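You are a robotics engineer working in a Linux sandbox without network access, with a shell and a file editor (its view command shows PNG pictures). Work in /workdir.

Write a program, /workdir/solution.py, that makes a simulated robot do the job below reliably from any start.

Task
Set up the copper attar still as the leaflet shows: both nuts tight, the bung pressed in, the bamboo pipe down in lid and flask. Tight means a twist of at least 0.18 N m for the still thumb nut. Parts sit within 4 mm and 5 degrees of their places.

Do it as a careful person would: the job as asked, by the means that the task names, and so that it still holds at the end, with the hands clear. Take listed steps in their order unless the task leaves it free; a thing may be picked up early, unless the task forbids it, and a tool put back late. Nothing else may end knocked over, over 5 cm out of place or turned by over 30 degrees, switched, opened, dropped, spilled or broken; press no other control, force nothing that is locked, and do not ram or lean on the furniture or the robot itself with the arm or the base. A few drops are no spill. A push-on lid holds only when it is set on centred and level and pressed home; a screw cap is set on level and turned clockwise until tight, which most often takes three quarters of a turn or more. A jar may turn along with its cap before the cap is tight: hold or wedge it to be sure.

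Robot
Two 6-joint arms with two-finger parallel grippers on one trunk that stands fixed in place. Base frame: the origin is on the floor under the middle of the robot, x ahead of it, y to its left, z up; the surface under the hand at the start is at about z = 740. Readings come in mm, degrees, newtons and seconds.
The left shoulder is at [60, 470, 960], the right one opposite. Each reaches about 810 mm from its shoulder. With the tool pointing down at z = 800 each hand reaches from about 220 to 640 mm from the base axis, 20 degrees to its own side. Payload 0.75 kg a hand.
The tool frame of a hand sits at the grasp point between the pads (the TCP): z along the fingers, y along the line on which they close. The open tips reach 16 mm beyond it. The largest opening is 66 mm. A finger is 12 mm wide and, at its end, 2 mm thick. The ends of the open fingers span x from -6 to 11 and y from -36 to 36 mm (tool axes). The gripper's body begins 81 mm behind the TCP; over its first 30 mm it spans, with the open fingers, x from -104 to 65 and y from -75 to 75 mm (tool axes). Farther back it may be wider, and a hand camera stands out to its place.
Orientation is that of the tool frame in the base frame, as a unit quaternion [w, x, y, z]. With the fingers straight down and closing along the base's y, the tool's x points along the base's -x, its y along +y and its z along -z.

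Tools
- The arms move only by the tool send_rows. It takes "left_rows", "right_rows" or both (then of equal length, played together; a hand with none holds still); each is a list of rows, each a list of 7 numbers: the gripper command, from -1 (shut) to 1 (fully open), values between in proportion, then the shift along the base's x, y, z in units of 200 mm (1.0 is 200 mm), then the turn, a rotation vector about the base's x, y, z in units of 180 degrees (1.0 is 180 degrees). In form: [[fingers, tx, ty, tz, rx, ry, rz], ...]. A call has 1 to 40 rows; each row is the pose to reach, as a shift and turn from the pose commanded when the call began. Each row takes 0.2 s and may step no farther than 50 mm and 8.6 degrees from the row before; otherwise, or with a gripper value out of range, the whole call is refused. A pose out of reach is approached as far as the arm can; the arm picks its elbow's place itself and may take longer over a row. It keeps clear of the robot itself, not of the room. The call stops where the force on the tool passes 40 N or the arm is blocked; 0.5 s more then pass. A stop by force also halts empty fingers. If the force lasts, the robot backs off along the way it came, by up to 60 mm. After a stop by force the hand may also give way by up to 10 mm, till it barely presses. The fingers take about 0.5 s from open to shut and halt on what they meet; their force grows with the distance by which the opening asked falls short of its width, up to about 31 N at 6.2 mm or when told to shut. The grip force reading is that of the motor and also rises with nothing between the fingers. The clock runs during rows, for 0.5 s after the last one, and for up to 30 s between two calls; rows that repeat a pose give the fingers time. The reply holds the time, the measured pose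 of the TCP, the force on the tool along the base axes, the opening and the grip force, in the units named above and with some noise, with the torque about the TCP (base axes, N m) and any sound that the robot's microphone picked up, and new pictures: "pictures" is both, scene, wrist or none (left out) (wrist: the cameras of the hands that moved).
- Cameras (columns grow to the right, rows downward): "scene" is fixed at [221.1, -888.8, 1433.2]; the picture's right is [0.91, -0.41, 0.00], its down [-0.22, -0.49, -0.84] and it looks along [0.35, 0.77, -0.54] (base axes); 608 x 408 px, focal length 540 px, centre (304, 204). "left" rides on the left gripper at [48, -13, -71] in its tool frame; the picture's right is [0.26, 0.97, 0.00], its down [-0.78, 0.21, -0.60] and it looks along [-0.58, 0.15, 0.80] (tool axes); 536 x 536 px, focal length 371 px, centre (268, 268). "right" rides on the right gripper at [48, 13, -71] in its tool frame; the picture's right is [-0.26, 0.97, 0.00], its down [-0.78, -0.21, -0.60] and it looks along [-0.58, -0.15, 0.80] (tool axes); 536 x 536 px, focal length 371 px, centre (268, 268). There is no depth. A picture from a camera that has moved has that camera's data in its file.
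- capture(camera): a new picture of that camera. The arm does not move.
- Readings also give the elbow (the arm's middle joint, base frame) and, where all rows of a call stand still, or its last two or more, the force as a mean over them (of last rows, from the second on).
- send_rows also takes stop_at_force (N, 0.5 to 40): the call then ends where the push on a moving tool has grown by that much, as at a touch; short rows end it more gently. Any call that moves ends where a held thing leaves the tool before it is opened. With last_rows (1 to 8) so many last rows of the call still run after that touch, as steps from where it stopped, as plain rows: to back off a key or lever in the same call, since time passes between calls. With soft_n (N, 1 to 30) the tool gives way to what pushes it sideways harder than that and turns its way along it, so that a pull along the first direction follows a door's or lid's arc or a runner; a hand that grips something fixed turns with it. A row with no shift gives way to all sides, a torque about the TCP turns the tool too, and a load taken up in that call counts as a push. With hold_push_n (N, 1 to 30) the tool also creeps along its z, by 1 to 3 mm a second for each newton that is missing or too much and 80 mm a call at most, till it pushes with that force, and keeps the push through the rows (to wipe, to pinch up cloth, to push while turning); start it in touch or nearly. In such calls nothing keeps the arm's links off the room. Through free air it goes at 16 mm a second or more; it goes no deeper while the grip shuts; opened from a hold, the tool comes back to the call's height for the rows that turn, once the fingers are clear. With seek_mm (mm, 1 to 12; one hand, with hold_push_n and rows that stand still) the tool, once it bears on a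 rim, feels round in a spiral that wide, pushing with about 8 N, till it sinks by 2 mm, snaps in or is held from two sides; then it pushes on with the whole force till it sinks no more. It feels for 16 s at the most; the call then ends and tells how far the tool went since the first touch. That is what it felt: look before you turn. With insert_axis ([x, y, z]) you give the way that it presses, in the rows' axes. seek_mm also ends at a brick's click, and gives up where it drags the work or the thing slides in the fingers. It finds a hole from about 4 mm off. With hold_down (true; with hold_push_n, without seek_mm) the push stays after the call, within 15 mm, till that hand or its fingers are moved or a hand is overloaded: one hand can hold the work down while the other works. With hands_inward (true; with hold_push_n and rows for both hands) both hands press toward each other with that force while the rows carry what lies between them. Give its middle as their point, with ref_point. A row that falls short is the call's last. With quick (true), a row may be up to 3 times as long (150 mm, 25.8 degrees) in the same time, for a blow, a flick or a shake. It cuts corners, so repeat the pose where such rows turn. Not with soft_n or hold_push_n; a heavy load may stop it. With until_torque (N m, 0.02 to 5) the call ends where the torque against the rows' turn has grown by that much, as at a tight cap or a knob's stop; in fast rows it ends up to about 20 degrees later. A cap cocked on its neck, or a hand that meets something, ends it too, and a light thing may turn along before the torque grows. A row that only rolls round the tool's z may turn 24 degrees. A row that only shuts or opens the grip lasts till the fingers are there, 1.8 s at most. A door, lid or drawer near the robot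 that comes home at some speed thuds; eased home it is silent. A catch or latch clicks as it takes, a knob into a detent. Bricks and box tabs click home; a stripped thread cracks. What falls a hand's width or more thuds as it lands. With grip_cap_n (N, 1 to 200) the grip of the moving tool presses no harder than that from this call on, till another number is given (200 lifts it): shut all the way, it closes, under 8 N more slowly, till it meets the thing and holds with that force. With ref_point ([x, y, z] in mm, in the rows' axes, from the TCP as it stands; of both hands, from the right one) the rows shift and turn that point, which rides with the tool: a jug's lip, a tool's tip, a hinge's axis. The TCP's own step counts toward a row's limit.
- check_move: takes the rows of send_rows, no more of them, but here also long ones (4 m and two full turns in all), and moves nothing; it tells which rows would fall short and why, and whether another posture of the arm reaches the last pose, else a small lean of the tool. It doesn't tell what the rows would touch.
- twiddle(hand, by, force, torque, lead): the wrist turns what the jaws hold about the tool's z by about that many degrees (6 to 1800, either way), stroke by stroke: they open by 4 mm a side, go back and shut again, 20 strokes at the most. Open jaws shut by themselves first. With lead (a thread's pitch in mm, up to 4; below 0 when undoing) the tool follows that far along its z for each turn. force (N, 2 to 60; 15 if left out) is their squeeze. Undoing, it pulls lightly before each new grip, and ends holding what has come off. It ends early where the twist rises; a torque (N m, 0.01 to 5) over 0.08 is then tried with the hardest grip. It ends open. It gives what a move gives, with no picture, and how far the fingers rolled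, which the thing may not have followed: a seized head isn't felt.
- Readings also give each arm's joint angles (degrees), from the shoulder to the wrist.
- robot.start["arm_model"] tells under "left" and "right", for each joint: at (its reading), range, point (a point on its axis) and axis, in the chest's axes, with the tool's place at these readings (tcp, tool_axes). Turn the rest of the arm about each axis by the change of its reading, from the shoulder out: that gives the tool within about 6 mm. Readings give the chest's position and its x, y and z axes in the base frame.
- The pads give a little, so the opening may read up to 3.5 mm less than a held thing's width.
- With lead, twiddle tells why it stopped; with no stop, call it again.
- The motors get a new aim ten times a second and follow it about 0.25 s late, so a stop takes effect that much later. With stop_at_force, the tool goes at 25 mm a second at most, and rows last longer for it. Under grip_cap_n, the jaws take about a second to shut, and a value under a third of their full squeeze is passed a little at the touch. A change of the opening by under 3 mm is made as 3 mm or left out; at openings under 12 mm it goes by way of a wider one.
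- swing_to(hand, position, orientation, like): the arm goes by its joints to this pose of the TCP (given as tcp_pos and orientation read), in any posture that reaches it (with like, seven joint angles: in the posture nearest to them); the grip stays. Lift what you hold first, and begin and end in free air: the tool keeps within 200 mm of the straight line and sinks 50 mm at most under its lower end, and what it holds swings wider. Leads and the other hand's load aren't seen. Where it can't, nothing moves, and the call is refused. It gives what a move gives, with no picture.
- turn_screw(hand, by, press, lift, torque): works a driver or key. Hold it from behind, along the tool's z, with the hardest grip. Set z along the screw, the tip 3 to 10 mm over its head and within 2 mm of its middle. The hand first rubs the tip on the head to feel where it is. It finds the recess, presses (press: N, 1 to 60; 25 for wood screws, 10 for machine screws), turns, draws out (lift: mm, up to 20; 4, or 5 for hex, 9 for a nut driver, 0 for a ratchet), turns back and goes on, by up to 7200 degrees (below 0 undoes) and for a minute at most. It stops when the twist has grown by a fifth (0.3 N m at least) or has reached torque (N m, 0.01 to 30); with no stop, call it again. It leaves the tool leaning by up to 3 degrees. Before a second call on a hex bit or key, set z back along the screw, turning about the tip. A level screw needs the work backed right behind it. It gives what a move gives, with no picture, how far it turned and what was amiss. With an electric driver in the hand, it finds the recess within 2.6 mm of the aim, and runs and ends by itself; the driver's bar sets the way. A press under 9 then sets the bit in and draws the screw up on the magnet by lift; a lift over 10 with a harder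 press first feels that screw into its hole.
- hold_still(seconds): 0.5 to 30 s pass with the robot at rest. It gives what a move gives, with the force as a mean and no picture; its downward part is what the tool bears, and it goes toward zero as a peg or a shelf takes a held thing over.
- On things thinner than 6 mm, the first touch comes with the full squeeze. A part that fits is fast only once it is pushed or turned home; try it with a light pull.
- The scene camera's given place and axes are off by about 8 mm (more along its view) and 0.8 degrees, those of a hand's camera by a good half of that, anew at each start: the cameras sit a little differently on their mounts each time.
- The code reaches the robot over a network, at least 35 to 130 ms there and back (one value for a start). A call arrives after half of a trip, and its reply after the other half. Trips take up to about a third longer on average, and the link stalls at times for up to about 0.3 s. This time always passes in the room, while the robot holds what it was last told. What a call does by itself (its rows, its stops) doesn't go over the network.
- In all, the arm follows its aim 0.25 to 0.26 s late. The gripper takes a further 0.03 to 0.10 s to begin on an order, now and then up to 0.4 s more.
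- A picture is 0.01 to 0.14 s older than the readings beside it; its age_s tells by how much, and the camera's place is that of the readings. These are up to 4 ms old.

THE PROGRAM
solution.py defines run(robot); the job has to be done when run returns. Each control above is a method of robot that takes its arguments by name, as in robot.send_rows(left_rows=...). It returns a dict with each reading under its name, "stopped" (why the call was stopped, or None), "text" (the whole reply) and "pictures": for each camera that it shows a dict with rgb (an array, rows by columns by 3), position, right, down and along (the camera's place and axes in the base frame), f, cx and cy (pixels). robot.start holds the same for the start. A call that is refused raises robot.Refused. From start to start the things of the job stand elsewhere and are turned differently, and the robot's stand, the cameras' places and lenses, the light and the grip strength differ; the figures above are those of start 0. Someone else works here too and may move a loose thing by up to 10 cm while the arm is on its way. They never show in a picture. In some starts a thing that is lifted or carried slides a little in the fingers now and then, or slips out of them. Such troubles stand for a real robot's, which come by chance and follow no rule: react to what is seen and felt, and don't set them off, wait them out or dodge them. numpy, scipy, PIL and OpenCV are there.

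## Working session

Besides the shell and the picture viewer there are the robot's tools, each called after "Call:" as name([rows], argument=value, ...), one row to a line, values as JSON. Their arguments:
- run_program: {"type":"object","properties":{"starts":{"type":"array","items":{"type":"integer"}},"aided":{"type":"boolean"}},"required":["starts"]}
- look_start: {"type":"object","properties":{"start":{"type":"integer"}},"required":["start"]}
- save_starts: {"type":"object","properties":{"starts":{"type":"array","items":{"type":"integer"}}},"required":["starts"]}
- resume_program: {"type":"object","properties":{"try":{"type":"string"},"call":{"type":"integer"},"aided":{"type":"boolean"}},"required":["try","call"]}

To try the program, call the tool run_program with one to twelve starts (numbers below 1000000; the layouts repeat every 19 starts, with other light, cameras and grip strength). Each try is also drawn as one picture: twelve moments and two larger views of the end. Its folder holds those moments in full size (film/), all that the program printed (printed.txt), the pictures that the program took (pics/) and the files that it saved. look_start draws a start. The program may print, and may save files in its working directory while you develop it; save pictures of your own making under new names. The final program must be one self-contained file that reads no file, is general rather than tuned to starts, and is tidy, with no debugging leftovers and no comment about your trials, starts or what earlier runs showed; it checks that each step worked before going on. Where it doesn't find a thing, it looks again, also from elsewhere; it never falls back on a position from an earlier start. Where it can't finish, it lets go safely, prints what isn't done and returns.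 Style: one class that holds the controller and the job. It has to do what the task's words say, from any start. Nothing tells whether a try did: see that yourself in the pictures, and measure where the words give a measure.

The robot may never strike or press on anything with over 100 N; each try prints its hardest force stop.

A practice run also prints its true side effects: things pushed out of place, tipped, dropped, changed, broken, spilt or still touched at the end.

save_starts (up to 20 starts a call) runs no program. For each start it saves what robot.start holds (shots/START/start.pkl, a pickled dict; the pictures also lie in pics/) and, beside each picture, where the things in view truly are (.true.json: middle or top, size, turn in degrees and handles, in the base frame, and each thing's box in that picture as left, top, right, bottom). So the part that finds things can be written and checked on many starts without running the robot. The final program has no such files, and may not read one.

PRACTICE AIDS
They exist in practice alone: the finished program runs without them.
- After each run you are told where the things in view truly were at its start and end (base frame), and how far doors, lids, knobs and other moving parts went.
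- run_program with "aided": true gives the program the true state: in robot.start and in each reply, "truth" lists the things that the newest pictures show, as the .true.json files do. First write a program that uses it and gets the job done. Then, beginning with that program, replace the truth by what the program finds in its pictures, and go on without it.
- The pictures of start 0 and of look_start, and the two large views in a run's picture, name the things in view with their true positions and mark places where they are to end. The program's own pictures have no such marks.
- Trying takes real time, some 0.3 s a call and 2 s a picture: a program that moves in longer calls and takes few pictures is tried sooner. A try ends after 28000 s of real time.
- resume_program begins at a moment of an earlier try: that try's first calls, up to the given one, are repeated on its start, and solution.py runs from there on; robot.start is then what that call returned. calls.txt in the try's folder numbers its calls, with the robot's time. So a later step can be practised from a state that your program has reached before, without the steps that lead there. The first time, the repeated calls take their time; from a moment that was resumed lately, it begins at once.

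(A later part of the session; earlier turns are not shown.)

```bash
cd /workdir; cat src/i_*.py src/z_run.py; cat dev/hooks.py dev/x_r.py dev/x_all.py dev/build.sh dev/sub.py
```

```text
    # ------------------------------------------------------------ the job

    def get_ready(self, name, again):
        """Finds the parts, and fetches the nuts from behind the stove while a hand can still get there."""
        if not again or "stove" not in self.things:
            self.take_stock()
        for nut in NUTS:
            behind = (self.things[nut].pose - self.seat_pose("pot"))[:2, 3] if nut in self.things else (0, 0)
            if behind[X] > 0 and length(behind) < 180:
                self.locate(nut)
                self.move_aside(nut, self.plan(nut, aside=True))

    def move_aside(self, name, plan):
        self.pick(name, plan)
        self.measure(plan.arm, [])
        self.set_down(plan.arm, plan.spot)

    def uncover(self, name):
        """Takes away any loose nut that lies on a part or leans against it."""
        def cloud(of):
            return apply(self.things[of].pose, shape_of(of).points[::2])

        for nut in NUTS:
            if nut in self.things and nut not in (name, *self.built) and cdist(cloud(nut), cloud(name)).min() < 3:
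                self.locate(nut)
                if cdist(cloud(nut), cloud(name)).min() < 3:
                    self.move_aside(nut, self.plan(nut, aside=True))

    def install(self, name, again):
        """Takes a part from wherever it is to its seat, by way of the other hand if need be."""
        if again or name not in self.things or name in NUTS:
            self.locate(name)
        if not self.sits(name, SEATS[name].proud):
            self.uncover(name)
            plan = self.plan(name)
            for _ in range(3):
                if plan.spot is not None:
                    self.move_aside(name, plan)
                    plan = self.plan(name)
            self.pick(name, plan)
            self.put_in(name, plan)
            self.let_go(plan.arm, plan.hold.opening)
            if not self.inspect(name, SEATS[name].proud):
                raise RuntimeError(f"the {name} hasn't stayed in its seat")
        self.built.append(name)

    def clamp(self, name, again):
        """Runs the handier nut almost down, so that the lid stays level, and then tightens both."""
        if again:
            self.centre_pot()
        near, far = sorted(NUTS, key=lambda nut: self.things[nut].pose[X, 3])
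        for nut, turns in ((near, EASY_TURNS), (far, MOST_TURNS), (near, MOST_TURNS)):
            if self.threads[nut].turns < turns and not self.is_tight(nut):
                self.screw(nut, turns)
        self.centre_pot()
        for nut in NUTS:
            if not (self.is_tight(nut) and self.sits(nut) and self.sits(name)):
                self.threads[nut].turns = EASY_TURNS
                del self.threads[nut].torques[-8:]
                raise RuntimeError(f"the {nut} isn't down and tight")

    def press_home(self, name, again):
        """Presses on the bung's head with the fingertips till it snaps in."""
        if again:
            self.locate(name)
        plan = self.plan(name)
        arm = plan.arm
        self.approach(name, plan)
        arm.opening = 24
        on_top = self.things[name].pose @ shift(z=10.5) @ plan.grasp
        self.lower(arm, on_top, 4, FINGERTIPS, 1)
        self.lower(arm, on_top, -6, FINGERTIPS)
        snapped = self.press(arm, PRESS_FORCE)
        self.rise(arm, 50)
        self.set_fingers(arm, 66)
        if not (self.inspect(name, -1) and (snapped or again)):
            raise RuntimeError(f"the {name} may not be right in")

    def free_hands(self):
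        """Leaves what is held in its seat or on the table, and draws the hands back."""
        for arm in self.arms:
            name = arm.held
            if name and self.reading(arm, "finger_gap") > arm.plan.hold.width - 6 and name not in self.built \
                    and not self.near_seat(name):
                maps = self.free_room(name)
                spots = sorted(self.free_spots(name, maps),
                               key=lambda spot: abs(length((spot[:3, 3] - shoulder(arm.side))[:2]) - 400))
                for arm.in_hand, spot in itertools.product((arm.in_hand, inverse(arm.plan.grasp)), spots):
                    with contextlib.suppress(RuntimeError):
                        if arm.held:
                            self.set_down(arm, spot)
            if arm.held or not arm.parked and arm.opening < 66:
                self.let_go(arm)

    def persist(self, step, name):
        """Does a step, and begins it afresh where it goes wrong; tells whether it got done."""
        for attempt in range(ATTEMPTS):
            try:
                step(name, attempt > 0)
                return True
            except (RuntimeError, self.robot.Refused) as trouble:
                print(f"Setback: {trouble}.")
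                with contextlib.suppress(RuntimeError, self.robot.Refused):
                    self.free_hands()
        return False

    def run(self):
        steps = [(self.get_ready, "parts")]
        for name in SEATS:
            steps.append((self.install, name))
            steps += [(self.clamp, "lid")] * (name == NUTS[-1]) + [(self.press_home, name)] * (name == "bung")
        while steps and self.persist(*steps[0]):
            del steps[0]
        for arm in self.arms * 2:
            with contextlib.suppress(RuntimeError, self.robot.Refused):
                self.park(arm)
        undone = ", ".join(f"{step.__name__.replace('_', ' ')} {name}" for step, name in steps)
        print(f"Not done: {undone}." if steps else "The still is set up.")


def run(robot):
    StillBuilder(robot).run()

# ---- dev hooks
import time as _t, pickle as _pk
DEBUG=True
np.set_printoptions(suppress=True,linewidth=200)
_N={'clay stove':'stove','spirit burner':'burner','still pot':'pot','steam sieve':'sieve','petal basket':'basket','sealing ring':'ring','still lid':'lid','cooling tub':'tub','receiver flask':'flask','bamboo pipe':'pipe','still thumb nut':'nut','cork bung':'bung','nut holder':'holder','pipe holder':'rack','leaflet':'leaflet'}
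def _f(a,n=1): return '('+','.join('%.*f'%(n,x) for x in a)+')'
_LOG=open('dev.txt','w')
_print=print
def print(*a,**k): _print(*a,**k,file=_LOG,flush=True)
def _state(b): return dict(arms=[dict(vars(a)) for a in b.arms],things={n:t.pose for n,t in b.things.items()},rest={k:v for k,v in vars(b).items() if k not in('arms','things','robot','reply')})
def save(b,tag):
    _pk.dump(_state(b),open('state_%s.pkl'%tag,'wb'));print('\n== saved',tag,'call',b.robot.n,'t=%d'%b.reply['time_s'],'cpu %d'%_t.process_time())
def restore(b,f):
    s=_pk.load(open(f,'rb'))
    for a,d in zip(b.arms,s['arms']): vars(a).update(d);a.body=body_points(a.side)
    for n,p in s['things'].items(): b.suppose(n,p)
    vars(b).update(s['rest'])
def _wrap(name,show):
    f=getattr(StillBuilder,name)
    def g(self,*a,**k):
        try: r=f(self,*a,**k)
        except RuntimeError:
            if name in('confirm','measure'): _snap(self,'FAIL '+name,2)
            raise
        show(self,r,*a,**k);return r
    setattr(StillBuilder,name,g)
_last={}
_V=open('views.pkl','wb')
def _snap(b,tag,n=1):
    _pk.dump((tag,b.robot.n,_state(b),[(c,v.arm.name,v.joints,v.gap,v.lens,[x.pose for x in v.blinds]) for c,v in _last['v'][-n:]]),_V);_V.flush()
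_wrap('photograph',lambda b,r,*a:_last.update(v=(_last.get('v',[])+[(b.robot.n,r)])[-4:]))
_wrap('agreement',lambda b,r,*a:_last.update(s=r))
_wrap('plan',lambda b,r,n,*a,**k:print(' plan',n,r.arm.name,'cost %.1f'%r.cost,'tilt %.0f'%lean(r.grasp@DOWN),'w',r.hold.width,'at',_f(b.things[n].pose[:3,3],0),'lean %.0f'%lean(b.things[n].pose),'' if r.spot is None else 'via'+_f(r.spot[:2,3],0)) or _last.update(g=r.grasp))
_wrap('confirm',lambda b,r,a,n:print('  confirm#%d %.2f'%(b.robot.n,_last['s']),end='') or _snap(b,'confirm '+n))
_wrap('pick',lambda b,r,n,p:print('  gap',b.reading(p.arm,'finger_gap')))
_P=shift(3,0,13)
_wrap('measure',lambda b,r,a,*k:print('  hold#%d'%(b.robot.n),_f(difference(inverse(_P)@a.in_hand@_last.get('g',inverse(a.in_hand))@_P,SAME))) or _snap(b,'hold '+a.held,2))
_wrap('inspect',lambda b,r,n,*a:print('  inspect#%d %.2f'%(b.robot.n,_last['s']),r) or _snap(b,'inspect '+n,3))
def _sound(b,r,*a,**k):
    for k,v in b.reply.items():
        if 'sound' in k or 'heard' in k: print('  SOUND#%d'%b.robot.n,v)
_wrap('send',_sound)
def _tr(b,arm,*what):
    r=b.robot.capture(camera=arm.name);t=r.get('truth')
    if not t: return
    t=t['things'] if isinstance(t,dict) else t
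    print('  truth',[(x['name'].split()[-1],_f(x['centre'],0),x.get('yaw'),x.get('tilt')) for x in t if any(w in x['name'] for w in what or('pot','thumb')) and 'holder' not in x['name']])
_wrap('see_pot',lambda b,r:_snap(b,'see_pot',2))
_persist=StillBuilder.persist
_skip=[None]
def _p(b,step,name):
    tag=step.__name__[:5]+'_'+name
    if _skip[0] and _skip[0]!=tag: return True
    _skip[0]=None
    save(b,tag);r=_persist(b,step,name)
    if name=='parts': print({n:_f(t.pose[:3,3],0) for n,t in b.things.items() if n in NUTS},[n for n in SHAPES if n not in b.things])
    return r
StillBuilder.persist=_p
_wrap('find',lambda b,r,v,n,**k:k and print('  find',n,r,_f(b.things[n].pose[:3,3]) if r else '','lean %d'%lean(b.things[n].pose) if r else ''))
_wrap('look_closely',lambda b,r,n:print('  close#%d'%b.robot.n,n,r,'%.2f'%_last['s']) or _snap(b,'close '+n,2))
def resume(robot,d,tag,state=None):
    b=StillBuilder(Logged(robot));restore(b,'/workdir/runs/%s/state_%s.pkl'%(d,state or tag));_skip[0]=tag;return b
def run(robot):
    b=resume(robot,'034_start0','press_bung');b.run()
def run(robot):
    StillBuilder(Logged(robot)).run()
#!/bin/bash
# concatenates the sources; with an argument, solution.py becomes a dev wrapper round that experiment
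cd /workdir; cat src/*.py > dev/still.py
if [ -n "$1" ]; then (cat dev/still.py; echo; echo "import sys; sys.path.insert(0,'/workdir/dev'); from logw import Logged"; cat dev/hooks.py dev/$1) > solution.py; else cp dev/still.py solution.py; fi
python3 -m py_compile solution.py; wc -l solution.py
import os
os.chdir('/workdir/src')
def sub(f,a,b,c=1):
    f=[x for x in os.listdir('.') if x.startswith(f) and x.endswith('.py')][0]
    s=open(f).read();assert a in s,(f,a);open(f,'w').write(s.replace(a,b,c))
def cut(f,a,z,b):
    "replace from a up to (not including) z"
    f=[x for x in os.listdir('.') if x.startswith(f) and x.endswith('.py')][0]
    s=open(f).read();i=s.index(a);j=s.index(z,i+1) if z else len(s);open(f,'w').write(s[:i]+b+s[j:])
```

```bash
cd /workdir; cat src/g_*.py
```

```text
    # ------------------------------------------------------------ seeing

    def photograph(self, arm):
        picture = self.robot.capture(camera=arm.name)["pictures"][arm.name]
        if arm.mount is None:
            arm.mount = arm.nominal = inverse(self.read_pose(arm)) @ camera_pose(picture)
        joints = joint_angles(arm.side, camera_pose(picture) @ inverse(arm.nominal))
        view = Record(arm=arm, joints=joints, gap=self.reading(arm, "finger_gap"), rgb=picture["rgb"],
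                      lens=np.array([picture["f"], picture["cx"] - 0.5, picture["cy"] - 0.5]),
                      blinds=self.limbs(self.other(arm)), distances={})
        if arm.grey is not None:
            self.develop(view)
        return view

    @staticmethod
    def develop(view):
        """Adds what the searches work on; the colour flags are 0 where the fingers hide the scene."""
        view.image = cv2.GaussianBlur(16 * np.sqrt(view.rgb.astype(np.float32)), (0, 0), 0.7)
        view.flags = colour_flags(view.rgb, view.arm.grey) * ~finger_mask(view.arm.mount, view)

    def camera(self, view):
        return self.tool(view.arm, view.joints) @ view.arm.mount

    def calibrate_camera(self, arm):
        """Finds how the camera sits on the hand, from the fingers against the wall."""
        fits = []
        for place in FACING_WALL:
            self.travel(arm, reach_pose(arm.side, *place))
            views = []
            for opening in (20, 43, 66):
                self.set_fingers(arm, opening)
                views.append(self.photograph(arm))
            fits.append(fit_mount(views, arm.mount))
            if fits[-1][1] > 0.85:
                break
        arm.mount = max(fits, key=lambda fit: fit[1])[0]
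        arm.lens, arm.window = views[-1].lens, np.uint8(~finger_mask(arm.mount, views[-1]))

    def survey(self, arm, aside=0):
        """Pictures of the arm's half of the table, from many sides."""
        views = []
        for swing, *place in SURVEY:
            pose = reach_pose(arm.side, swing + aside, *place)[None]
            if self.hand_clearance(arm, self.free_room(), pose, self.solve(arm, pose))[0] == MARGINS[-1]:
                arm.opening = 66
                self.travel(arm, pose[0])
                views.append(self.photograph(arm))
        return views

    def edges_in(self, view, name, border=-4):
        """The points of a thing's outline that a picture should show, a few pixels apart."""
        thing, camera = self.things[name], self.camera(view)
        eye, turned_by = camera[:3, 3], thing.pose[:3, :3].T
        points, tangents, outward, colours, rim = outline(thing.shape, apply(inverse(thing.pose), eye))
        points = apply(thing.pose, points)
        local = apply(inverse(camera), points)
        pixels, scale = project(view.lens, local), view.lens[0] / np.maximum(local[:, Z], 1)
        use = (local[:, Z] > 20) & (abs(pixels - view.lens[1:]) < view.lens[1:] + border).all(axis=1)
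        use = np.flatnonzero(use & (np.arange(len(use)) * 0.618 % 1 < scale * EDGE_STEP / 2.5))
        if border < 0 and len(use):
            use = use[sample(view.flags, pixels[use, None])[:, 0] > 0]
        for other in (*self.things.values(), *view.blinds):
            to_eye = eye - points[use]
            use = use[first_hit(other, points[use], unit(to_eye)) > length(to_eye)]
        normals = edge_normals(view.lens, local[use], tangents[use] @ turned_by @ camera[:3, :3])
        inward = -(normals * local[use, :2]).sum(axis=1) / local[use, Z]
        slopes = np.c_[normals, inward] @ camera[:3, :3].T * scale[use, None]
        sign = np.where((slopes * (outward[use] @ turned_by)).sum(axis=1) < 0, -1, 1)[:, None]
        return Record(points=points[use], pixels=pixels[use], normals=normals * sign, slopes=slopes * sign,
                      colours=colours[use], rim=rim[use], scale=scale[use], count=len(use))

    def match(self, view, name, reach):
        """How far the picture's edges lie from a thing's outline, and the weight of each finding."""
        seen = self.edges_in(view, name, reach if reach > 10 else -4)
        if seen.count < 8:
            return seen, np.zeros(seen.count), np.zeros(seen.count)
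        if reach > 10:
            moved, score = best_shift(view.flags, seen, reach)
            return seen, seen.normals @ moved, np.full(seen.count, max(score - 0.2, 0) / seen.count)
        offsets, found = find_edges(view.image, seen.pixels, seen.normals, reach, 5, view.flags, seen.colours)
        return seen, offsets, found * np.where(seen.rim, 1, 0.5) / (2 + 0.5 * seen.scale ** 2)

    def agreement(self, views, *names):
        """The share of the things' outlines that the pictures show where they should be."""
        agreeing, total = 0, 5
        for view, name in itertools.product(views, names):
            seen, offsets, weights = self.match(view, name, 4)
            worth = np.where(seen.rim, 1, 0.3)
            agreeing += worth[(weights > 0) & (abs(offsets) < 0.8 + 0.5 * seen.scale)].sum()
            total += worth.sum()
        return agreeing / total

    def group(self, names, spread, frame=None):
        """Things that a fit moves as one, by about this spread along and round the frame's axes."""
        first = self.things[names[0]]
        if frame is None:
            frame = shift(*apply(first.pose, first.shape.middle))
            spread = spread * (1, 1, 1, 1, 1, first.shape.period > 0 or lean(first.pose) > 15)
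        return Record(names=names, spread=np.array(spread, float), frame=frame)

    def fit(self, views, groups, reaches, calibrate=False):
        """Moves groups of things, and if asked the arms' errors, till outlines lie on the pictures' edges."""
        spread = np.concatenate([ARM_ERROR_SPREAD * calibrate] * 2 + [group.spread for group in groups])
        state = np.zeros(len(spread))
        state[:36] = np.concatenate([arm.error / ARM_ERROR_SPREAD for arm in self.arms])
        for reach in reaches:
            rows = []
            for view, (k, group) in itertools.product(views, enumerate(groups)):
                arm, first = view.arm, 18 * (view.arm.side < 0)
                screws = np.vstack([joint_screws(arm.side, view.joints + arm.error[:6]),
                                    frame_screws(shift(*shoulder(arm.side))),
                                    frame_screws(self.tool(arm, view.joints))])
                for name in group.names:
                    seen, offsets, weights = self.match(view, name, reach)
                    pull = np.c_[seen.slopes, np.cross(seen.points, seen.slopes)]
                    slopes = np.zeros((seen.count, len(spread)))
                    slopes[:, first:first + 18] = -pull @ screws.T
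                    slopes[:, 36 + 6 * k:42 + 6 * k] = pull @ frame_screws(group.frame).T
                    rows.append((slopes * spread, offsets, weights))
            step = robust_step(*map(np.concatenate, zip(*rows)), state, max(0.6, reach / 5))
            state += step
            step *= spread
            for arm, change in zip(self.arms, step[:36].reshape(2, 18)):
                arm.error = arm.error + change
                arm.foot, arm.tip = about(shoulder(arm.side), motion(arm.error[6:12])), motion(arm.error[12:])
            for group, change in zip(groups, step[36:].reshape(-1, 6)):
                moved = group.frame @ motion(change) @ inverse(group.frame)
                group.frame = moved @ group.frame
                for name in group.names:
                    self.things[name].pose = moved @ self.things[name].pose

    def strays(self, view, name, poses, limit):
        """For each of many poses, how far a thing's outline strays from the picture's edges."""
        seen = self.edges_in(view, name)
        if seen.count < 8:
            return 0
        use = np.arange(0, seen.count, 1 + seen.count // 160)
        own = apply(inverse(self.things[name].pose), seen.points[use])
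        pixels = project(view.lens, carried(inverse(self.camera(view)) @ poses, own))
        column, row = np.clip(pixels + 0.5, 0, len(view.rgb) - 1).astype(int).transpose(2, 0, 1)
        facing = np.round(np.arctan2(*seen.normals[use].T[::-1]) * 8 / np.pi).astype(int) % 8
        apart = np.zeros(row.shape)
        for colours in set(seen.colours[use]):
            if colours not in view.distances:
                view.distances[colours] = edge_distances(view, colours)
            those = seen.colours[use] == colours
            apart[:, those] = view.distances[colours][facing[those], row[:, those], column[:, those]]
        costs = np.where(sample(view.flags, pixels) > 0, np.minimum(apart / (1.5 + limit * seen.scale[use]), 1), 0.7)
        return costs @ np.where(seen.rim[use], 1, 0.5)

    def hunt(self, views, group):
        """Searches widely round a group's pose, in ever narrower rounds of random trials."""
        chance, kept = np.random.default_rng(0), np.zeros((30, 6))
        starts = {name: self.things[name].pose for name in group.names}
        for width in 0.65 ** np.arange(8):
            trials = np.vstack([kept, np.repeat(kept, 80, axis=0) + chance.normal(size=(2400, 6)) * width])
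            moves = np.tile(SAME, (len(trials), 1, 1))
            moves[:, :3, 3] = trials[:, :3] * group.spread[:3]
            moves[:, :3, :3] = Rotation.from_rotvec(trials[:, 3:] * group.spread[3:], degrees=True).as_matrix()
            moves = group.frame @ moves @ inverse(group.frame)
            costs = length(trials) + sum(self.strays(view, name, moves @ starts[name], 6 * width)
                                         for view in views for name in starts)
            kept = trials[np.argsort(costs)[:30]]
            for name, start in starts.items():
                self.things[name].pose = moves[costs.argmin()] @ start

    def refit(self, views, names, spread, frame=None):
        """Fits things that have probably stayed put, but may have moved as one; tells how well they then show."""
        def place(poses):
            for name, pose in zip(names, poses):
                self.things[name].pose = pose

        starts, results = [self.things[name].pose for name in names], []
        for freedom in (0.1, 1, 3):
            place(starts)
            if freedom >= 1:
                self.hunt(views, self.group(names, spread * freedom, frame))
            self.fit(views, [self.group(names, spread * 0.15, frame)], (4, 3, 3))
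            results.append((self.agreement(views, *names) - 0.03 * min(freedom, 2),
                            [self.things[name].pose for name in names]))
            score, poses = max(results, key=lambda result: result[0])
            if freedom >= 1 and score > SURE - 0.1:
                break
        DEBUG and print("  " + names[0], [round(float(r[0]), 2) for r in results], end="")
        place(poses)
        return score

    def suppose(self, name, pose):
        self.things[name] = Record(shape=shape_of(name), pose=pose)

    def likely_poses(self, views, name, attitudes, count):
        """Where on the table the pictures' colours fit a thing's ground plan, in any of the attitudes."""
        shape, layers = shape_of(name), {}
        cameras = [inverse(self.camera(view)) for view in views]
        yaws = turn(Z, np.arange(0, shape.period or 1, 5))
        poses = [yaw @ attitude for attitude in attitudes for yaw in yaws]
        best, which = np.zeros(VOTE_CELLS, np.float32), np.zeros(VOTE_CELLS, int)
        for k, pose in enumerate(poses):
            score = np.zeros(VOTE_CELLS, np.float32)
            marks = plan_marks(shape, pose)
            for colour, height, inside, outside in marks:
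                if (colour, height) not in layers:
                    layers[colour, height] = colour_layer(views, cameras, colour, TABLE + height)
                for (i, j), add in ((inside, np.add), (outside, np.subtract)):
                    add(score, layers[colour, height][i:i + VOTE_CELLS[0], j:j + VOTE_CELLS[1]], out=score)
            score /= len(marks)
            which[score > best] = k
            best = np.maximum(best, score)
        peaks = np.argwhere((best == cv2.dilate(best, np.ones((9, 9), np.uint8))) & (best > 0.06))
        peaks = sorted(peaks, key=lambda peak: -best[tuple(peak)])[:count]
        return [shift(*VOTE_CORNER + VOTE_CELL * peak, TABLE) @ poses[which[tuple(peak)]] for peak in peaks]

    def find_landmark(self, views, name):
        """A rough place for a large thing, from pictures whose cameras may be degrees off."""
        guesses = []
        for view in views[::2]:
            guesses += [pose for pose in self.likely_poses([view], name, [SAME], 1)
                        if all(length(difference(pose, guess)) > 40 for guess in guesses)]

        def support(pose):
            self.suppose(name, pose)
            scores = (best_shift(view.flags, self.edges_in(view, name, 50), 50)[1] for view in views)
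            return 0 if self.overlaps(name, 0.5) else sum(score ** 2 for score in scores)

        if guesses:
            self.suppose(name, max(guesses, key=support))

    def overlaps(self, name, share):
        """Whether a thing's middle is nearer to another's than this share of their sizes."""
        thing = self.things[name]
        return any(length((apply(other.pose, other.shape.middle) - apply(thing.pose, thing.shape.middle))[:2])
                   < share * 2 * min(other.shape.radius, thing.shape.radius)
                   for other in self.things.values() if other is not thing)

    def calibrate_arms(self, views):
        """Finds the joints' true zeros, as those with which all pictures agree on the landmarks."""
        for arm in self.arms:
            own = [view for view in views if view.arm is arm]
            table = [(x, y, TABLE) for x in range(260, 640, 12) for y in range(-560, 561, 12)]
            greys = np.vstack([sample(view.rgb * ~finger_mask(arm.mount, view)[..., None],
                                      project(view.lens, apply(inverse(self.camera(view)), table))[None])[0]
                               for view in own])
            arm.grey = table_grey(greys[greys.min(axis=1) > 0])
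            for view in own:
                self.develop(view)
        for name in LANDMARKS:
            self.find_landmark(views, name)
        self.fit(views, [self.group([name], SLIDING) for name in self.things], (60, 30, 14, 8, 5), calibrate=True)

    def best_pose(self, views, name, guesses, spread, reaches, enough=1.0):
        """Fits a thing from each guess and keeps the best; tells how well that agrees with the pictures."""
        best, best_pose = 0.0, None
        for guess in guesses:
            self.suppose(name, guess)
            before, score = -1.0, 0.25
            while score > before + 0.05:
                self.fit(views, [self.group([name], spread)], reaches)
                before, score = score, self.agreement(views, name)
                if score > SURE:
                    break
            if best_pose is None or score > best:
                best, best_pose = score, self.things[name].pose
            if best > enough:
                break
        if best_pose is not None:
            self.suppose(name, best_pose)
        return best

    def find_attitude(self, views, name):
        """Tries a thing that may have tipped over every way up, where it lies."""
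        thing = self.things[name]
        views = sorted(views, key=lambda view: -self.edges_in(view, name).count)[:4]
        tips = [SAME, turn(Y, 180)] + [turn(Z, yaw) @ turn(Y, tilt) for tilt in (47, 95) for yaw in range(0, 360, 45)]
        middle = apply(thing.pose, thing.shape.middle)
        guesses = [shift(*middle) @ tip @ shift(*-thing.shape.middle) for tip in tips]
        score = self.best_pose(views, name, guesses, TUMBLING, (12, 7, 5, 3))
        if lean(self.things[name].pose) > 15:
            return score
        middle = apply(self.things[name].pose, thing.shape.middle)
        return self.best_pose(views, name, [shift(*middle - thing.shape.middle)], SLIDING + PERCHED, (4, 3))

    def find(self, views, name, fallen=False):
        """Searches the pictures for a thing anywhere on the table; tells whether it was found."""
        self.things.pop(name, None)
        heights, shape, results = self.free_room()[0], shape_of(name), [(0.0, SAME)]

        def places(attitudes, count):
            poses = self.likely_poses(views, name, attitudes, 30)
            clouds = (apply(pose, shape.points) for pose in poses)
            return [pose for pose, cloud in zip(poses, clouds)
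                    if (cloud[:, Z] < heights[map_cells(cloud)] - 2).mean() < 0.3][:count]

        def attempt(guesses, spread, reaches):
            for guess in guesses:
                if results[-1][0] <= SURE:
                    score = self.best_pose(views, name, [guess], spread, reaches)
                    if name in NUTS and score > 0.2:
                        score = self.find_attitude(views, name)
                    results.append((score, self.things[name].pose))

        flips = turn(Z, [0, 180] if shape.period == 360 else [0])
        standing = places([shift(z=z) for z in STANDS_AT.get(name, (0,))], 4 if name in NUTS else 8)
        attempt([pose @ flip for pose in standing for flip in flips], SLIDING + PERCHED * (name in NUTS), (8, 4))
        for height in (0, PLATE) if fallen and results[-1][0] <= SURE else ():
            attempt(places([shift(z=height) @ pose for pose in (SAME, *tipped_attitudes(shape))], 4), TUMBLING, (30, 12, 7, 4))
        score, pose = max(results, key=lambda result: result[0])
        self.suppose(name, pose)
        if score < SEEN:
            del self.things[name]
        return score >= SEEN

    def viewpoints(self, arm, name, taken, elevation, farther):
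        """Tool poses from which the arm can look at a thing, and how much each would show."""
        thing = self.things[name]
        middle = apply(thing.pose, thing.shape.middle)
        ahead = middle - shoulder(arm.side)
        facing = shift(*middle) @ turn(Z, np.degrees(np.arctan2(ahead[Y], ahead[X])))
        poses = np.array([facing @ turn(X, roll) @ turn(Y, -tilt) @ turn(Z, yaw) @ DOWN
                          @ shift(*-apply(arm.mount, np.multiply(sight, distance + farther + thing.shape.radius)))
                          for roll in (-20, 0, 20) for tilt in (-20, 0, 15, 30, 45)
                          for yaw in (-150, -100, -60, -30, 0, 30, 60, 100, 150)
                          for distance in (120, 170, 260) for sight in (UP, (0, -0.28, 0.96))])
        joints = self.solve(arm, poses)
        poses, joints = poses[joint_room(joints) > 0], joints[joint_room(joints) > 0]
        if not len(poses):
            return []
        eyes = (poses @ arm.mount)[:, :3, 3]
        points = apply(thing.pose, thing.shape.points[::1 + len(thing.shape.points) // 60])
        rays = unit(eyes[:, None] - points).reshape(-1, 3)
        shown = sample(arm.window, project(arm.lens, carried(inverse(poses @ arm.mount), points))).ravel() > 0
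        for other in (*self.things.values(), *self.limbs(self.other(arm))):
            if other is not thing:
                shown &= np.isinf(first_hit(other, np.tile(points, (len(eyes), 1)), rays))
        directions = unit(eyes - middle)
        worth = shown.reshape(len(eyes), len(points)).mean(axis=1) - length(eyes - middle) / 700
        worth -= abs(directions[:, Z] - np.sin(np.radians(elevation))) + abs(joints - arm.aim).max(axis=1) / 1000
        for view in taken:
            worth -= 0.5 * np.maximum(0, 1 - length(directions - unit(self.camera(view)[:3, 3] - middle)) / 0.9)
        maps = self.free_room(beside=self.other(arm) if self.other(arm).held else None)
        clear = self.hand_clearance(arm, maps, poses, joints) == MARGINS[-1]
        return [(value, arm, pose) for value, pose in zip(worth[clear], poses[clear])]

    def look_at(self, name, views, count=1, elevation=55, farther=0):
        """Adds close pictures of a thing's place, each from a new side."""
        for _ in range(count):
            choices = [choice for arm in self.arms if not arm.held
                       for choice in self.viewpoints(arm, name, views, elevation, farther)]
            if choices:
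                _, arm, pose = max(choices, key=lambda choice: choice[0] - 0.1 * choice[1].parked)
                arm.opening = 66
                self.travel(arm, pose)
                views = views + [self.photograph(arm)]
        return views

    def take_stock(self):
        """Calibrates cameras and arms, and finds everything on the table."""
        views = []
        for arm in self.arms:
            self.swing(arm, self.solve(arm, reach_pose(arm.side, *PARKED)))
        for arm in reversed(self.arms):
            self.calibrate_camera(arm)
            views += self.survey(arm)
        self.calibrate_arms(views)
        self.things = {}
        for name in [name for name in SHAPES if name != "nut"]:
            self.find(views, name)
        self.fit(views, [self.group([name], SLIDING) for name in self.things], (6, 4, 3), calibrate=True)
        for name in NUTS:
            self.find(views, name)
        missing = [name for name in ("stove", *SEATS) if name not in self.things]
        if missing:
            views += [view for arm in self.arms for view in self.survey(arm, 14)]
            for name in missing:
                self.find(views, name, fallen=name in SEATS)
        if "stove" not in self.things:
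            raise RuntimeError("the stove isn't to be seen")
        return views

    def look_closely(self, name):
        """Checks a thing's pose from two sides; tells whether it is there."""
        views = self.look_at(name, [], 2, 40)
        if name in NUTS and not self.near_seat(name):
            return self.find_attitude(views, name) > SEEN + 0.1
        return self.refit(views, [name], IN_SEAT) > SEEN + 0.1

    def locate(self, name):
        """Finds a part again: where it was last, then round about, then on the whole table."""
        if name in self.things:
            if self.look_closely(name):
                return
            if self.find(self.look_at(name, [], 3, 70, 150), name, fallen=True) and self.look_closely(name):
                return
        self.searches += 1
        views = [view for arm in self.arms for view in self.survey(arm, 17 * self.searches % 29 - 10)]
        if not (self.find(views, name, fallen=True) and self.look_closely(name)):
            self.things.pop(name, None)
            raise RuntimeError(f"the {name} isn't to be seen")
```

```bash
cd /workdir; cat src/b_*.py src/d_*.py
```

```text
# ---------------------------------------------------------------- the parts

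COPPER, WOOD, YELLOW, PINK, BLUE, PALE, GREY, ANY = (1 << bit for bit in range(8))
UNSEEN = 0
EDGE_STEP = 1.5
THIN = 4.0


def spaced(extent):
    """Fractions that put points along an edge of this extent."""
    count = max(1, int(extent / EDGE_STEP))
    return (np.arange(count)[:, None] + 0.5) / count


def edge_rows(points, tangent, face_a, face_b):
    return np.stack(np.broadcast_arrays(points, tangent, face_a, face_b), axis=1)


def turned(colour, profile, at=SAME):
    """A body of revolution; its (r, z) profile runs out along the bottom and up the outside."""
    starts = np.array(profile, float)
    ends = np.roll(starts, -1, axis=0)
    along, extent = unit(ends - starts), length(ends - starts)
    faces = np.c_[along[:, 1], -along[:, 0]]
    edges, flanks = [], []
    for i, (radius, height) in enumerate(starts):
        under_thin_plate = faces[i - 1, 1] < -0.9 and faces[i, 0] > 0.99 and extent[i] < THIN
        if radius > 0 and not under_thin_plate:
            angle = 2 * np.pi * spaced(2 * np.pi * radius)
            out = np.c_[np.cos(angle), np.sin(angle), 0 * angle]
            sides = (out * face[0] + UP * face[1] for face in faces[[i - 1, i]])
            edges.append(edge_rows(out * radius + UP * height, np.cross(UP, out), *sides))
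        if faces[i, 0] > 0.05:
            points = starts[i] + spaced(extent[i]) * (ends[i] - starts[i])
            flanks += [np.r_[point, faces[i]] for point in points]
    walls = [(a, b) for a, b in zip(starts, ends) if a[0] + b[0] > 0]
    return Record(colour=colour, at=at, edges=np.vstack(edges), flanks=np.array(flanks), walls=walls)


def tube(colour, inner, outer, bottom, top, at=SAME):
    return turned(colour, [(inner, bottom), (outer, bottom), (outer, top), (inner, top)], at)


def block(colour, x, y, z, at=SAME):
    bounds, axes, edges = np.sort(np.array([x, y, z], float)), np.eye(3), []
    size = bounds[:, 1] - bounds[:, 0]
    for axis, i, j in itertools.product(range(3), (0, 1), (0, 1)):
        u, v = (axis + 1) % 3, (axis + 2) % 3
        points = bounds[:, 0] + size * (spaced(size[axis]) * axes[axis] + i * axes[u] + j * axes[v])
        if size[Z] >= THIN or points[0, Z] > bounds[Z, 1] - 0.01:
            edges.append(edge_rows(points, axes[axis], axes[u] * (2 * i - 1), axes[v] * (2 * j - 1)))
    return Record(colour=colour, at=at, edges=np.vstack(edges), walls=None, bounds=bounds)


def solid(period, *pieces):
    """A part made of pieces; it looks the same after a turn by period (0: any turn)."""
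    edges = np.vstack([p.edges @ p.at[:3, :3].T + np.outer([1, 0, 0, 0], p.at[:3, 3]) for p in pieces])
    colours = np.concatenate([np.full(len(p.edges), p.colour, np.uint8) for p in pieces])
    points = edges[:, 0]
    middle = (points.min(axis=0) + points.max(axis=0)) / 2
    return Record(period=period, pieces=pieces, edges=edges, colours=colours, points=points,
                  sharp=(edges[:, 2] * edges[:, 3]).sum(axis=1) < 0.65,
                  middle=middle, radius=length(points - middle).max())


def cane(start, end, cut_off=False):
    """A length of bamboo between two (x, z) points, with round ends unless its start is cut off."""
    run = np.subtract(end, start)
    cap = np.array([(0, -8), (4, -6.9), (6.9, -4), (8, 0)])
    profile = np.vstack([[(0, 0), (8, 0)] if cut_off else cap, cap[::-1] * (1, -1) + (0, length(run))])
    return turned(YELLOW, profile, shift(start[0], 0, start[1]) @ turn(Y, np.degrees(np.arctan2(*run))))


PLATE, FIRE_X, TUB_X, STUD_Y, LEG_X = 14.0, -85.0, 90.0, 73.0, 87.5
BOTH = (1, -1)
SHAPES = dict(
    stove=solid(
        360, block(ANY, (-170, 170), (-85, 85), (0, 14)),
        turned(COPPER, [(63.8, 14), (76, 14), (76, 93), (73.8, 95), (65.2, 95), (63.5, 93)], shift(FIRE_X)),
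        tube(ANY, 24, 27.5, 14, 19.3, shift(FIRE_X)), tube(COPPER, 53.8, 59.8, 14, 20.7, shift(TUB_X))),
    leaflet=solid(
        360, block(PALE, (-210, 210), (0, 299), (-2, 0), shift(0, -96, 1) @ turn(X, 62))),
    pot=solid(
        180, turned(COPPER, [(0, 0), (36, 0), (48.6, 8.8), (56.8, 21), (59.4, 38), (58.3, 54), (54.3, 69.6),
                             (48.4, 83), (48.4, 90), (62, 90), (62, 93.2), (48.7, 93.2), (48.9, 99.6),
                             (46, 99.6), (46, 82), (55, 54), (54, 21), (33, 3), (0, 3)]),
        *(tube(PALE | GREY, 0, 3, 93.2, 121, shift(y=s * STUD_Y)) for s in BOTH),
        *(block(YELLOW, (-11, 11), (61 * s, 84 * s), (90, 93.2)) for s in BOTH),
        *(block(YELLOW | WOOD | COPPER, (-10, 10), (58 * s, 82 * s), (29.1, 33)) for s in BOTH)),
    lid=solid(
        180, turned(COPPER, [(10.5, 0), (62, 0), (62, 3), (46.8, 3), (41, 12.9), (27, 24.6), (13, 29.2),
                             (13, 52), (10.5, 52)]),
        *(block(YELLOW, (-11, 11), (61 * s, 85.5 * s), (0, 3)) for s in BOTH),
        *(tube(YELLOW, 0, 4, 2.9, 3.05, shift(y=s * STUD_Y)) for s in BOTH)),
    tub=solid(0, turned(BLUE, [(0, 0), (51.4, 0), (60, 64), (56.7, 64), (48.7, 4), (30, 4), (30, 10.5),
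                               (27, 10.5), (27, 4), (0, 4)])),
    flask=solid(0, turned(COPPER, [(0, 0), (24.2, 0), (24.5, 9.3), (35.1, 21), (40.7, 36.3), (41, 49.7),
                                   (35.4, 66.8), (14.7, 87.6), (14.7, 120.8), (16.5, 122), (16.7, 125.2),
                                   (11.5, 125.2), (11.5, 20), (0, 20)])),
    basket=solid(
        0, tube(YELLOW | WOOD, 37.6, 40, 0, 42), tube(YELLOW | WOOD, 6.1, 9.5, 0, 60),
        tube(PINK, 9.5, 37.6, 33, 36)),
    ring=solid(0, turned(PALE, [(52.5, 0), (58.7, 0), (61, 2.3), (61, 5.7), (58.7, 8), (52.5, 8),
                                (50.2, 5.7), (50.2, 2.3)])),
    rack=solid(
        360, block(WOOD, (-110, 110), (-25, 25), (0, 10)),
        block(WOOD, (-18, 18), (-18, 18), (10, 84), shift(-LEG_X)),
        block(WOOD, (-18, 18), (-18, 18), (10, 27.5), shift(LEG_X))),
    pipe=solid(
        360, cane((-LEG_X, 56), (-LEG_X, 98), True), cane((-LEG_X, 98), (-77.5, 106.1)),
        cane((-77.5, 106.1), (80, 77)), cane((80, 77), (LEG_X, 68)), cane((LEG_X, 0), (LEG_X, 68), True)),
    sieve=solid(
        0, tube(UNSEEN, 0, 30, 0, 18), tube(PALE, 0, 42.2, 18, 20.3),
        turned(PALE | GREY, [(0, 20.3), (4.8, 20.3), (4.8, 85), (2.3, 91), (0, 91)])),
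    holder=solid(
        180, block(WOOD, (-50, 50), (-22, 22), (0, 12)),
        *(tube(ANY, 0, 2, 12, 20, shift(28 * s)) for s in BOTH)),
    burner=solid(
        0, turned(YELLOW, [(0, 0), (21.5, 0), (22, 16.6), (8.8, 20.8), (8.8, 29.5), (0, 29.5)]),
        tube(ANY, 0, 3.1, 29.5, 34)),
    bung=solid(0, turned(WOOD, [(8.8, 0), (10.8, 0), (11.4, 12), (17, 12), (17, 24), (10.6, 24), (8.8, 21.3)])),
    nut=solid(0, turned(YELLOW, [(2.9, 0), (6.2, 0), (6.2, 6.6), (12.4, 6.6), (12.4, 16), (2.9, 16)])))


def shape_of(name):
    return SHAPES[name.split()[0]]


def tipped_attitudes(shape):
    """The ways in which a part can lie on the table when it doesn't stand upright."""
    hull = cv2.convexHull(shape.points[:, 1:].astype(np.float32))
    corners = cv2.approxPolyDP(hull, shape.radius / 20, True)[:, 0]
    attitudes = []
    for side in np.roll(corners, -1, axis=0) - corners:
        angle = np.degrees(np.arctan2(side[1], side[0])) % 360
        if length(side) > 0.6 * shape.radius and 20 < angle < (340 if shape.period == 360 else 190):
            tipped = turn(X, -angle)
            headings = turn(Z, [0] if shape.period == 360 else [0, 180] if shape.period else np.arange(0, 360, 15))
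            attitudes += list(shift(z=-apply(tipped, shape.points)[:, Z].min()) @ headings @ tipped)
    return attitudes


def wall_distances(walls, origin, ray):
    """For each wall of a turned piece, how far the rays go till they cross it (nan: never)."""
    rr, ro, oo = ((a[:, :2] * b[:, :2]).sum(axis=1) for a, b in ((ray, ray), (ray, origin), (origin, origin)))
    for (r0, z0), (r1, z1) in walls:
        if z0 == z1:
            way = (z0 - origin[:, Z]) / ray[:, Z]
            square = oo + 2 * way * ro + way * way * rr
            yield np.where((square - r0 * r0) * (square - r1 * r1) < 0, way, np.nan)
            continue
        slope = (r1 - r0) / (z1 - z0)
        radius, growth = r0 + slope * (origin[:, Z] - z0), slope * ray[:, Z]
        a, b, c = rr - growth ** 2, ro - radius * growth, oo - radius ** 2
        root = np.sqrt(b * b - a * c)
        for way in ((-b - root) / a, (-b + root) / a):
            height = origin[:, Z] + way * ray[:, Z]
            yield np.where((height - z0) * (height - z1) < 0, way, np.nan)


def first_hit(thing, origins, rays, skin=0.4):
    """How far unit rays go till they meet a thing."""
    ways = np.full(len(origins), np.inf)
    to_middle = apply(thing.pose, thing.shape.middle) - origins
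    ahead = np.maximum((to_middle * rays).sum(axis=1), 0)
    near = np.flatnonzero(length(to_middle) ** 2 - ahead ** 2 < thing.shape.radius ** 2)
    for piece in thing.shape.pieces if len(near) else ():
        frame = thing.pose @ piece.at
        origin, ray = (origins[near] - frame[:3, 3]) @ frame[:3, :3], rays[near] @ frame[:3, :3]
        with np.errstate(all="ignore"):
            if piece.walls:
                hits = np.array(list(wall_distances(piece.walls, origin, ray)))
            else:
                slabs = (piece.bounds.T[:, None] - origin) / ray
                hits = np.array([slabs.min(axis=0).max(axis=1), slabs.max(axis=0).min(axis=1)])
                hits[:, ~(hits[0] < hits[1])] = np.nan
            ways[near] = np.minimum(ways[near], np.where(hits > skin, hits, np.inf).min(axis=0))
    return ways


def outline(shape, eye):
    """The edges that show from an eye: points, tangents, outward directions, colours, silhouette flags."""
    points, tangents, face_a, face_b = shape.edges.transpose(1, 0, 2)
    front_a, front_b = ((face * (eye - points)).sum(axis=1) > 0 for face in (face_a, face_b))
    rim = front_a != front_b
    keep = (rim | (shape.sharp & front_a)) & (shape.colours != UNSEEN)
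    found = [(points[keep], tangents[keep], (face_a + face_b)[keep], shape.colours[keep], rim[keep])]
    for piece, side in itertools.product(shape.pieces, BOTH):
        if not piece.walls or piece.colour == UNSEEN:
            continue
        local = apply(inverse(piece.at), eye)
        r, z, out_r, out_z = piece.flanks.T
        cosine = (r + out_z * (z - local[Z]) / out_r) / max(length(local[:2]), 1e-6)
        keep = abs(cosine) < 0.97
        angle = np.arctan2(local[Y], local[X]) + side * np.arccos(np.clip(cosine, -1, 1))
        radial = np.c_[np.cos(angle), np.sin(angle)]
        at, along, out = (np.c_[radial * a[:, None], b][keep] @ piece.at[:3, :3].T
                          for a, b in ((r, z), (-out_z, out_r), (out_r, out_z)))
        found.append((at + piece.at[:3, 3], along, out,
                      np.full(len(at), piece.colour, np.uint8), np.ones(len(at), bool)))
    return [np.concatenate(column) for column in zip(*found)]


# ---------------------------------------------------------------- free room

CELL = 2.0
MAP_CORNER, MAP_CELLS = np.array([-100.0, -900.0]), np.array([560, 900])
MARGINS = (0, 2, 4, 6, 10, 16)
STAND_EDGE = np.array([178, 0, 836])


def box_points(x, y, z, step):
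    """Points all over a box's surface."""
    ticks = [np.linspace(low, high, 2 + int((high - low) / step)) for low, high in (x, y, z)]
    grid = np.stack(np.meshgrid(*ticks, indexing="ij"), axis=-1)
    surface = np.ones(grid.shape[:3], bool)
    surface[1:-1, 1:-1, 1:-1] = False
    return grid[surface]


def body_boxes(side):
    """The gripper's rail, housing, bracket, camera and wrist, in the tool frame."""
    return (((-24, 16), (-75, 75), (-111, -80)), ((-36, 30), (-52, 52), (-111, -83)),
            ((-95, -35), (-42, 42), (-140, -89)), ((-106, -95), (-42, 42), (-140, -100)),
            ((38, 66), (-14 * side - 14, -14 * side + 14), (-94, -66)), ((-42, 42), (-42, 42), (-240, -111)))


def body_points(side):
    return np.vstack([box_points(*box, 12) for box in body_boxes(side)])


HAND_SHAPE = solid(360, *(block(UNSEEN, *box) for box in body_boxes(0)))
FOREARM_SHAPE = solid(0, tube(UNSEEN, 0, 55, -FOREARM, 30))
FINGER_SHAPE = solid(360, *(block(UNSEEN, (-4 - 0.35 * back, 9 + 0.22 * back), (0.1 * back, 5 + 0.45 * back),
                                  (16 - back, 8 - back)) for back in range(0, 80, 8)))


def finger_points(gap):
    points = []
    for z in (16, 13, 10, 6, 2, -3, -8, -14, -20, -27, -34, -42, -50, -60, -70):
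        x0, x1, y0, y1 = (np.interp(-z, *np.array([(-s[0], s[k]) for s in FINGER]).T) for k in (1, 2, 3, 4))
        points += itertools.product(np.linspace(x0, x1, 4), (y0 + gap / 2, y1 + gap / 2), [z])
    return np.vstack([points, np.multiply(points, (1, -1, 1))])


def map_cells(points):
    cells = np.clip(((points[..., :2] - MAP_CORNER) / CELL + 0.5).astype(int), 0, MAP_CELLS - 1)
    return cells[..., 0], cells[..., 1]


def height_maps(things):
    """The height of everything on the table, widened by each of the margins."""
    heights = np.full(MAP_CELLS, TABLE, np.float32)
    heights[:map_cells(STAND_EDGE)[X]] = STAND_EDGE[Z]
    for side in BOTH:
        cv2.circle(heights, [int(c) for c in map_cells(shoulder(side))[::-1]], int(85 / CELL), TABLE + 160, -1)
    for thing in things:
        points = apply(thing.pose, thing.shape.points)
        ticks = [CELL * np.arange(points[:, k].min() // CELL, points[:, k].max() / CELL) for k in (X, Y)]
        tops = np.stack(np.meshgrid(*ticks, TABLE + 500), axis=-1).reshape(-1, 3)
        tops[:, Z] -= first_hit(thing, tops, np.broadcast_to(unit(np.array([1e-4, 1e-4, -1])), tops.shape))
        points = np.vstack([points, tops])
        np.maximum.at(heights, map_cells(points), points[:, Z])
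    kernels = (cv2.getStructuringElement(cv2.MORPH_ELLIPSE, (2 * int(m / CELL) + 1,) * 2) for m in MARGINS)
    return [cv2.dilate(heights, kernel) for kernel in kernels]


def carried(poses, points):
    """Points of the tool frame at each of several tool poses."""
    return points @ poses[:, :3, :3].transpose(0, 2, 1) + poses[:, None, :3, 3]


def clearance(maps, clouds, upward=True):
    """For each cloud of points, the widest margin that it keeps (-2: it touches something)."""
    cells, kept = map_cells(clouds), np.full(len(clouds), -2)
    for margin, heights in zip(MARGINS, maps):
        kept[(clouds[..., Z] > heights[cells] + margin * upward).all(axis=1)] = margin
    return kept


def forearm_points(poses, joints):
    """Points along the underside of the forearm, for each pose."""
    frames = turn(Z, joints[:, 0]) @ turn(Y, joints[:, 1] + joints[:, 2])
    frames[:, :3, 3] = poses[:, :3, 3] - HAND * poses[:, :3, 2]
    return carried(frames, np.array([(35, y, -z) for y in (-30, -10, 10, 30) for z in range(40, 300, 20)]))


def joint_room(joints):
    """How far the joints stay from the nearest of their limits."""
    return np.minimum(joints - JOINT_LOW, JOINT_HIGH - joints).min(axis=-1)
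```

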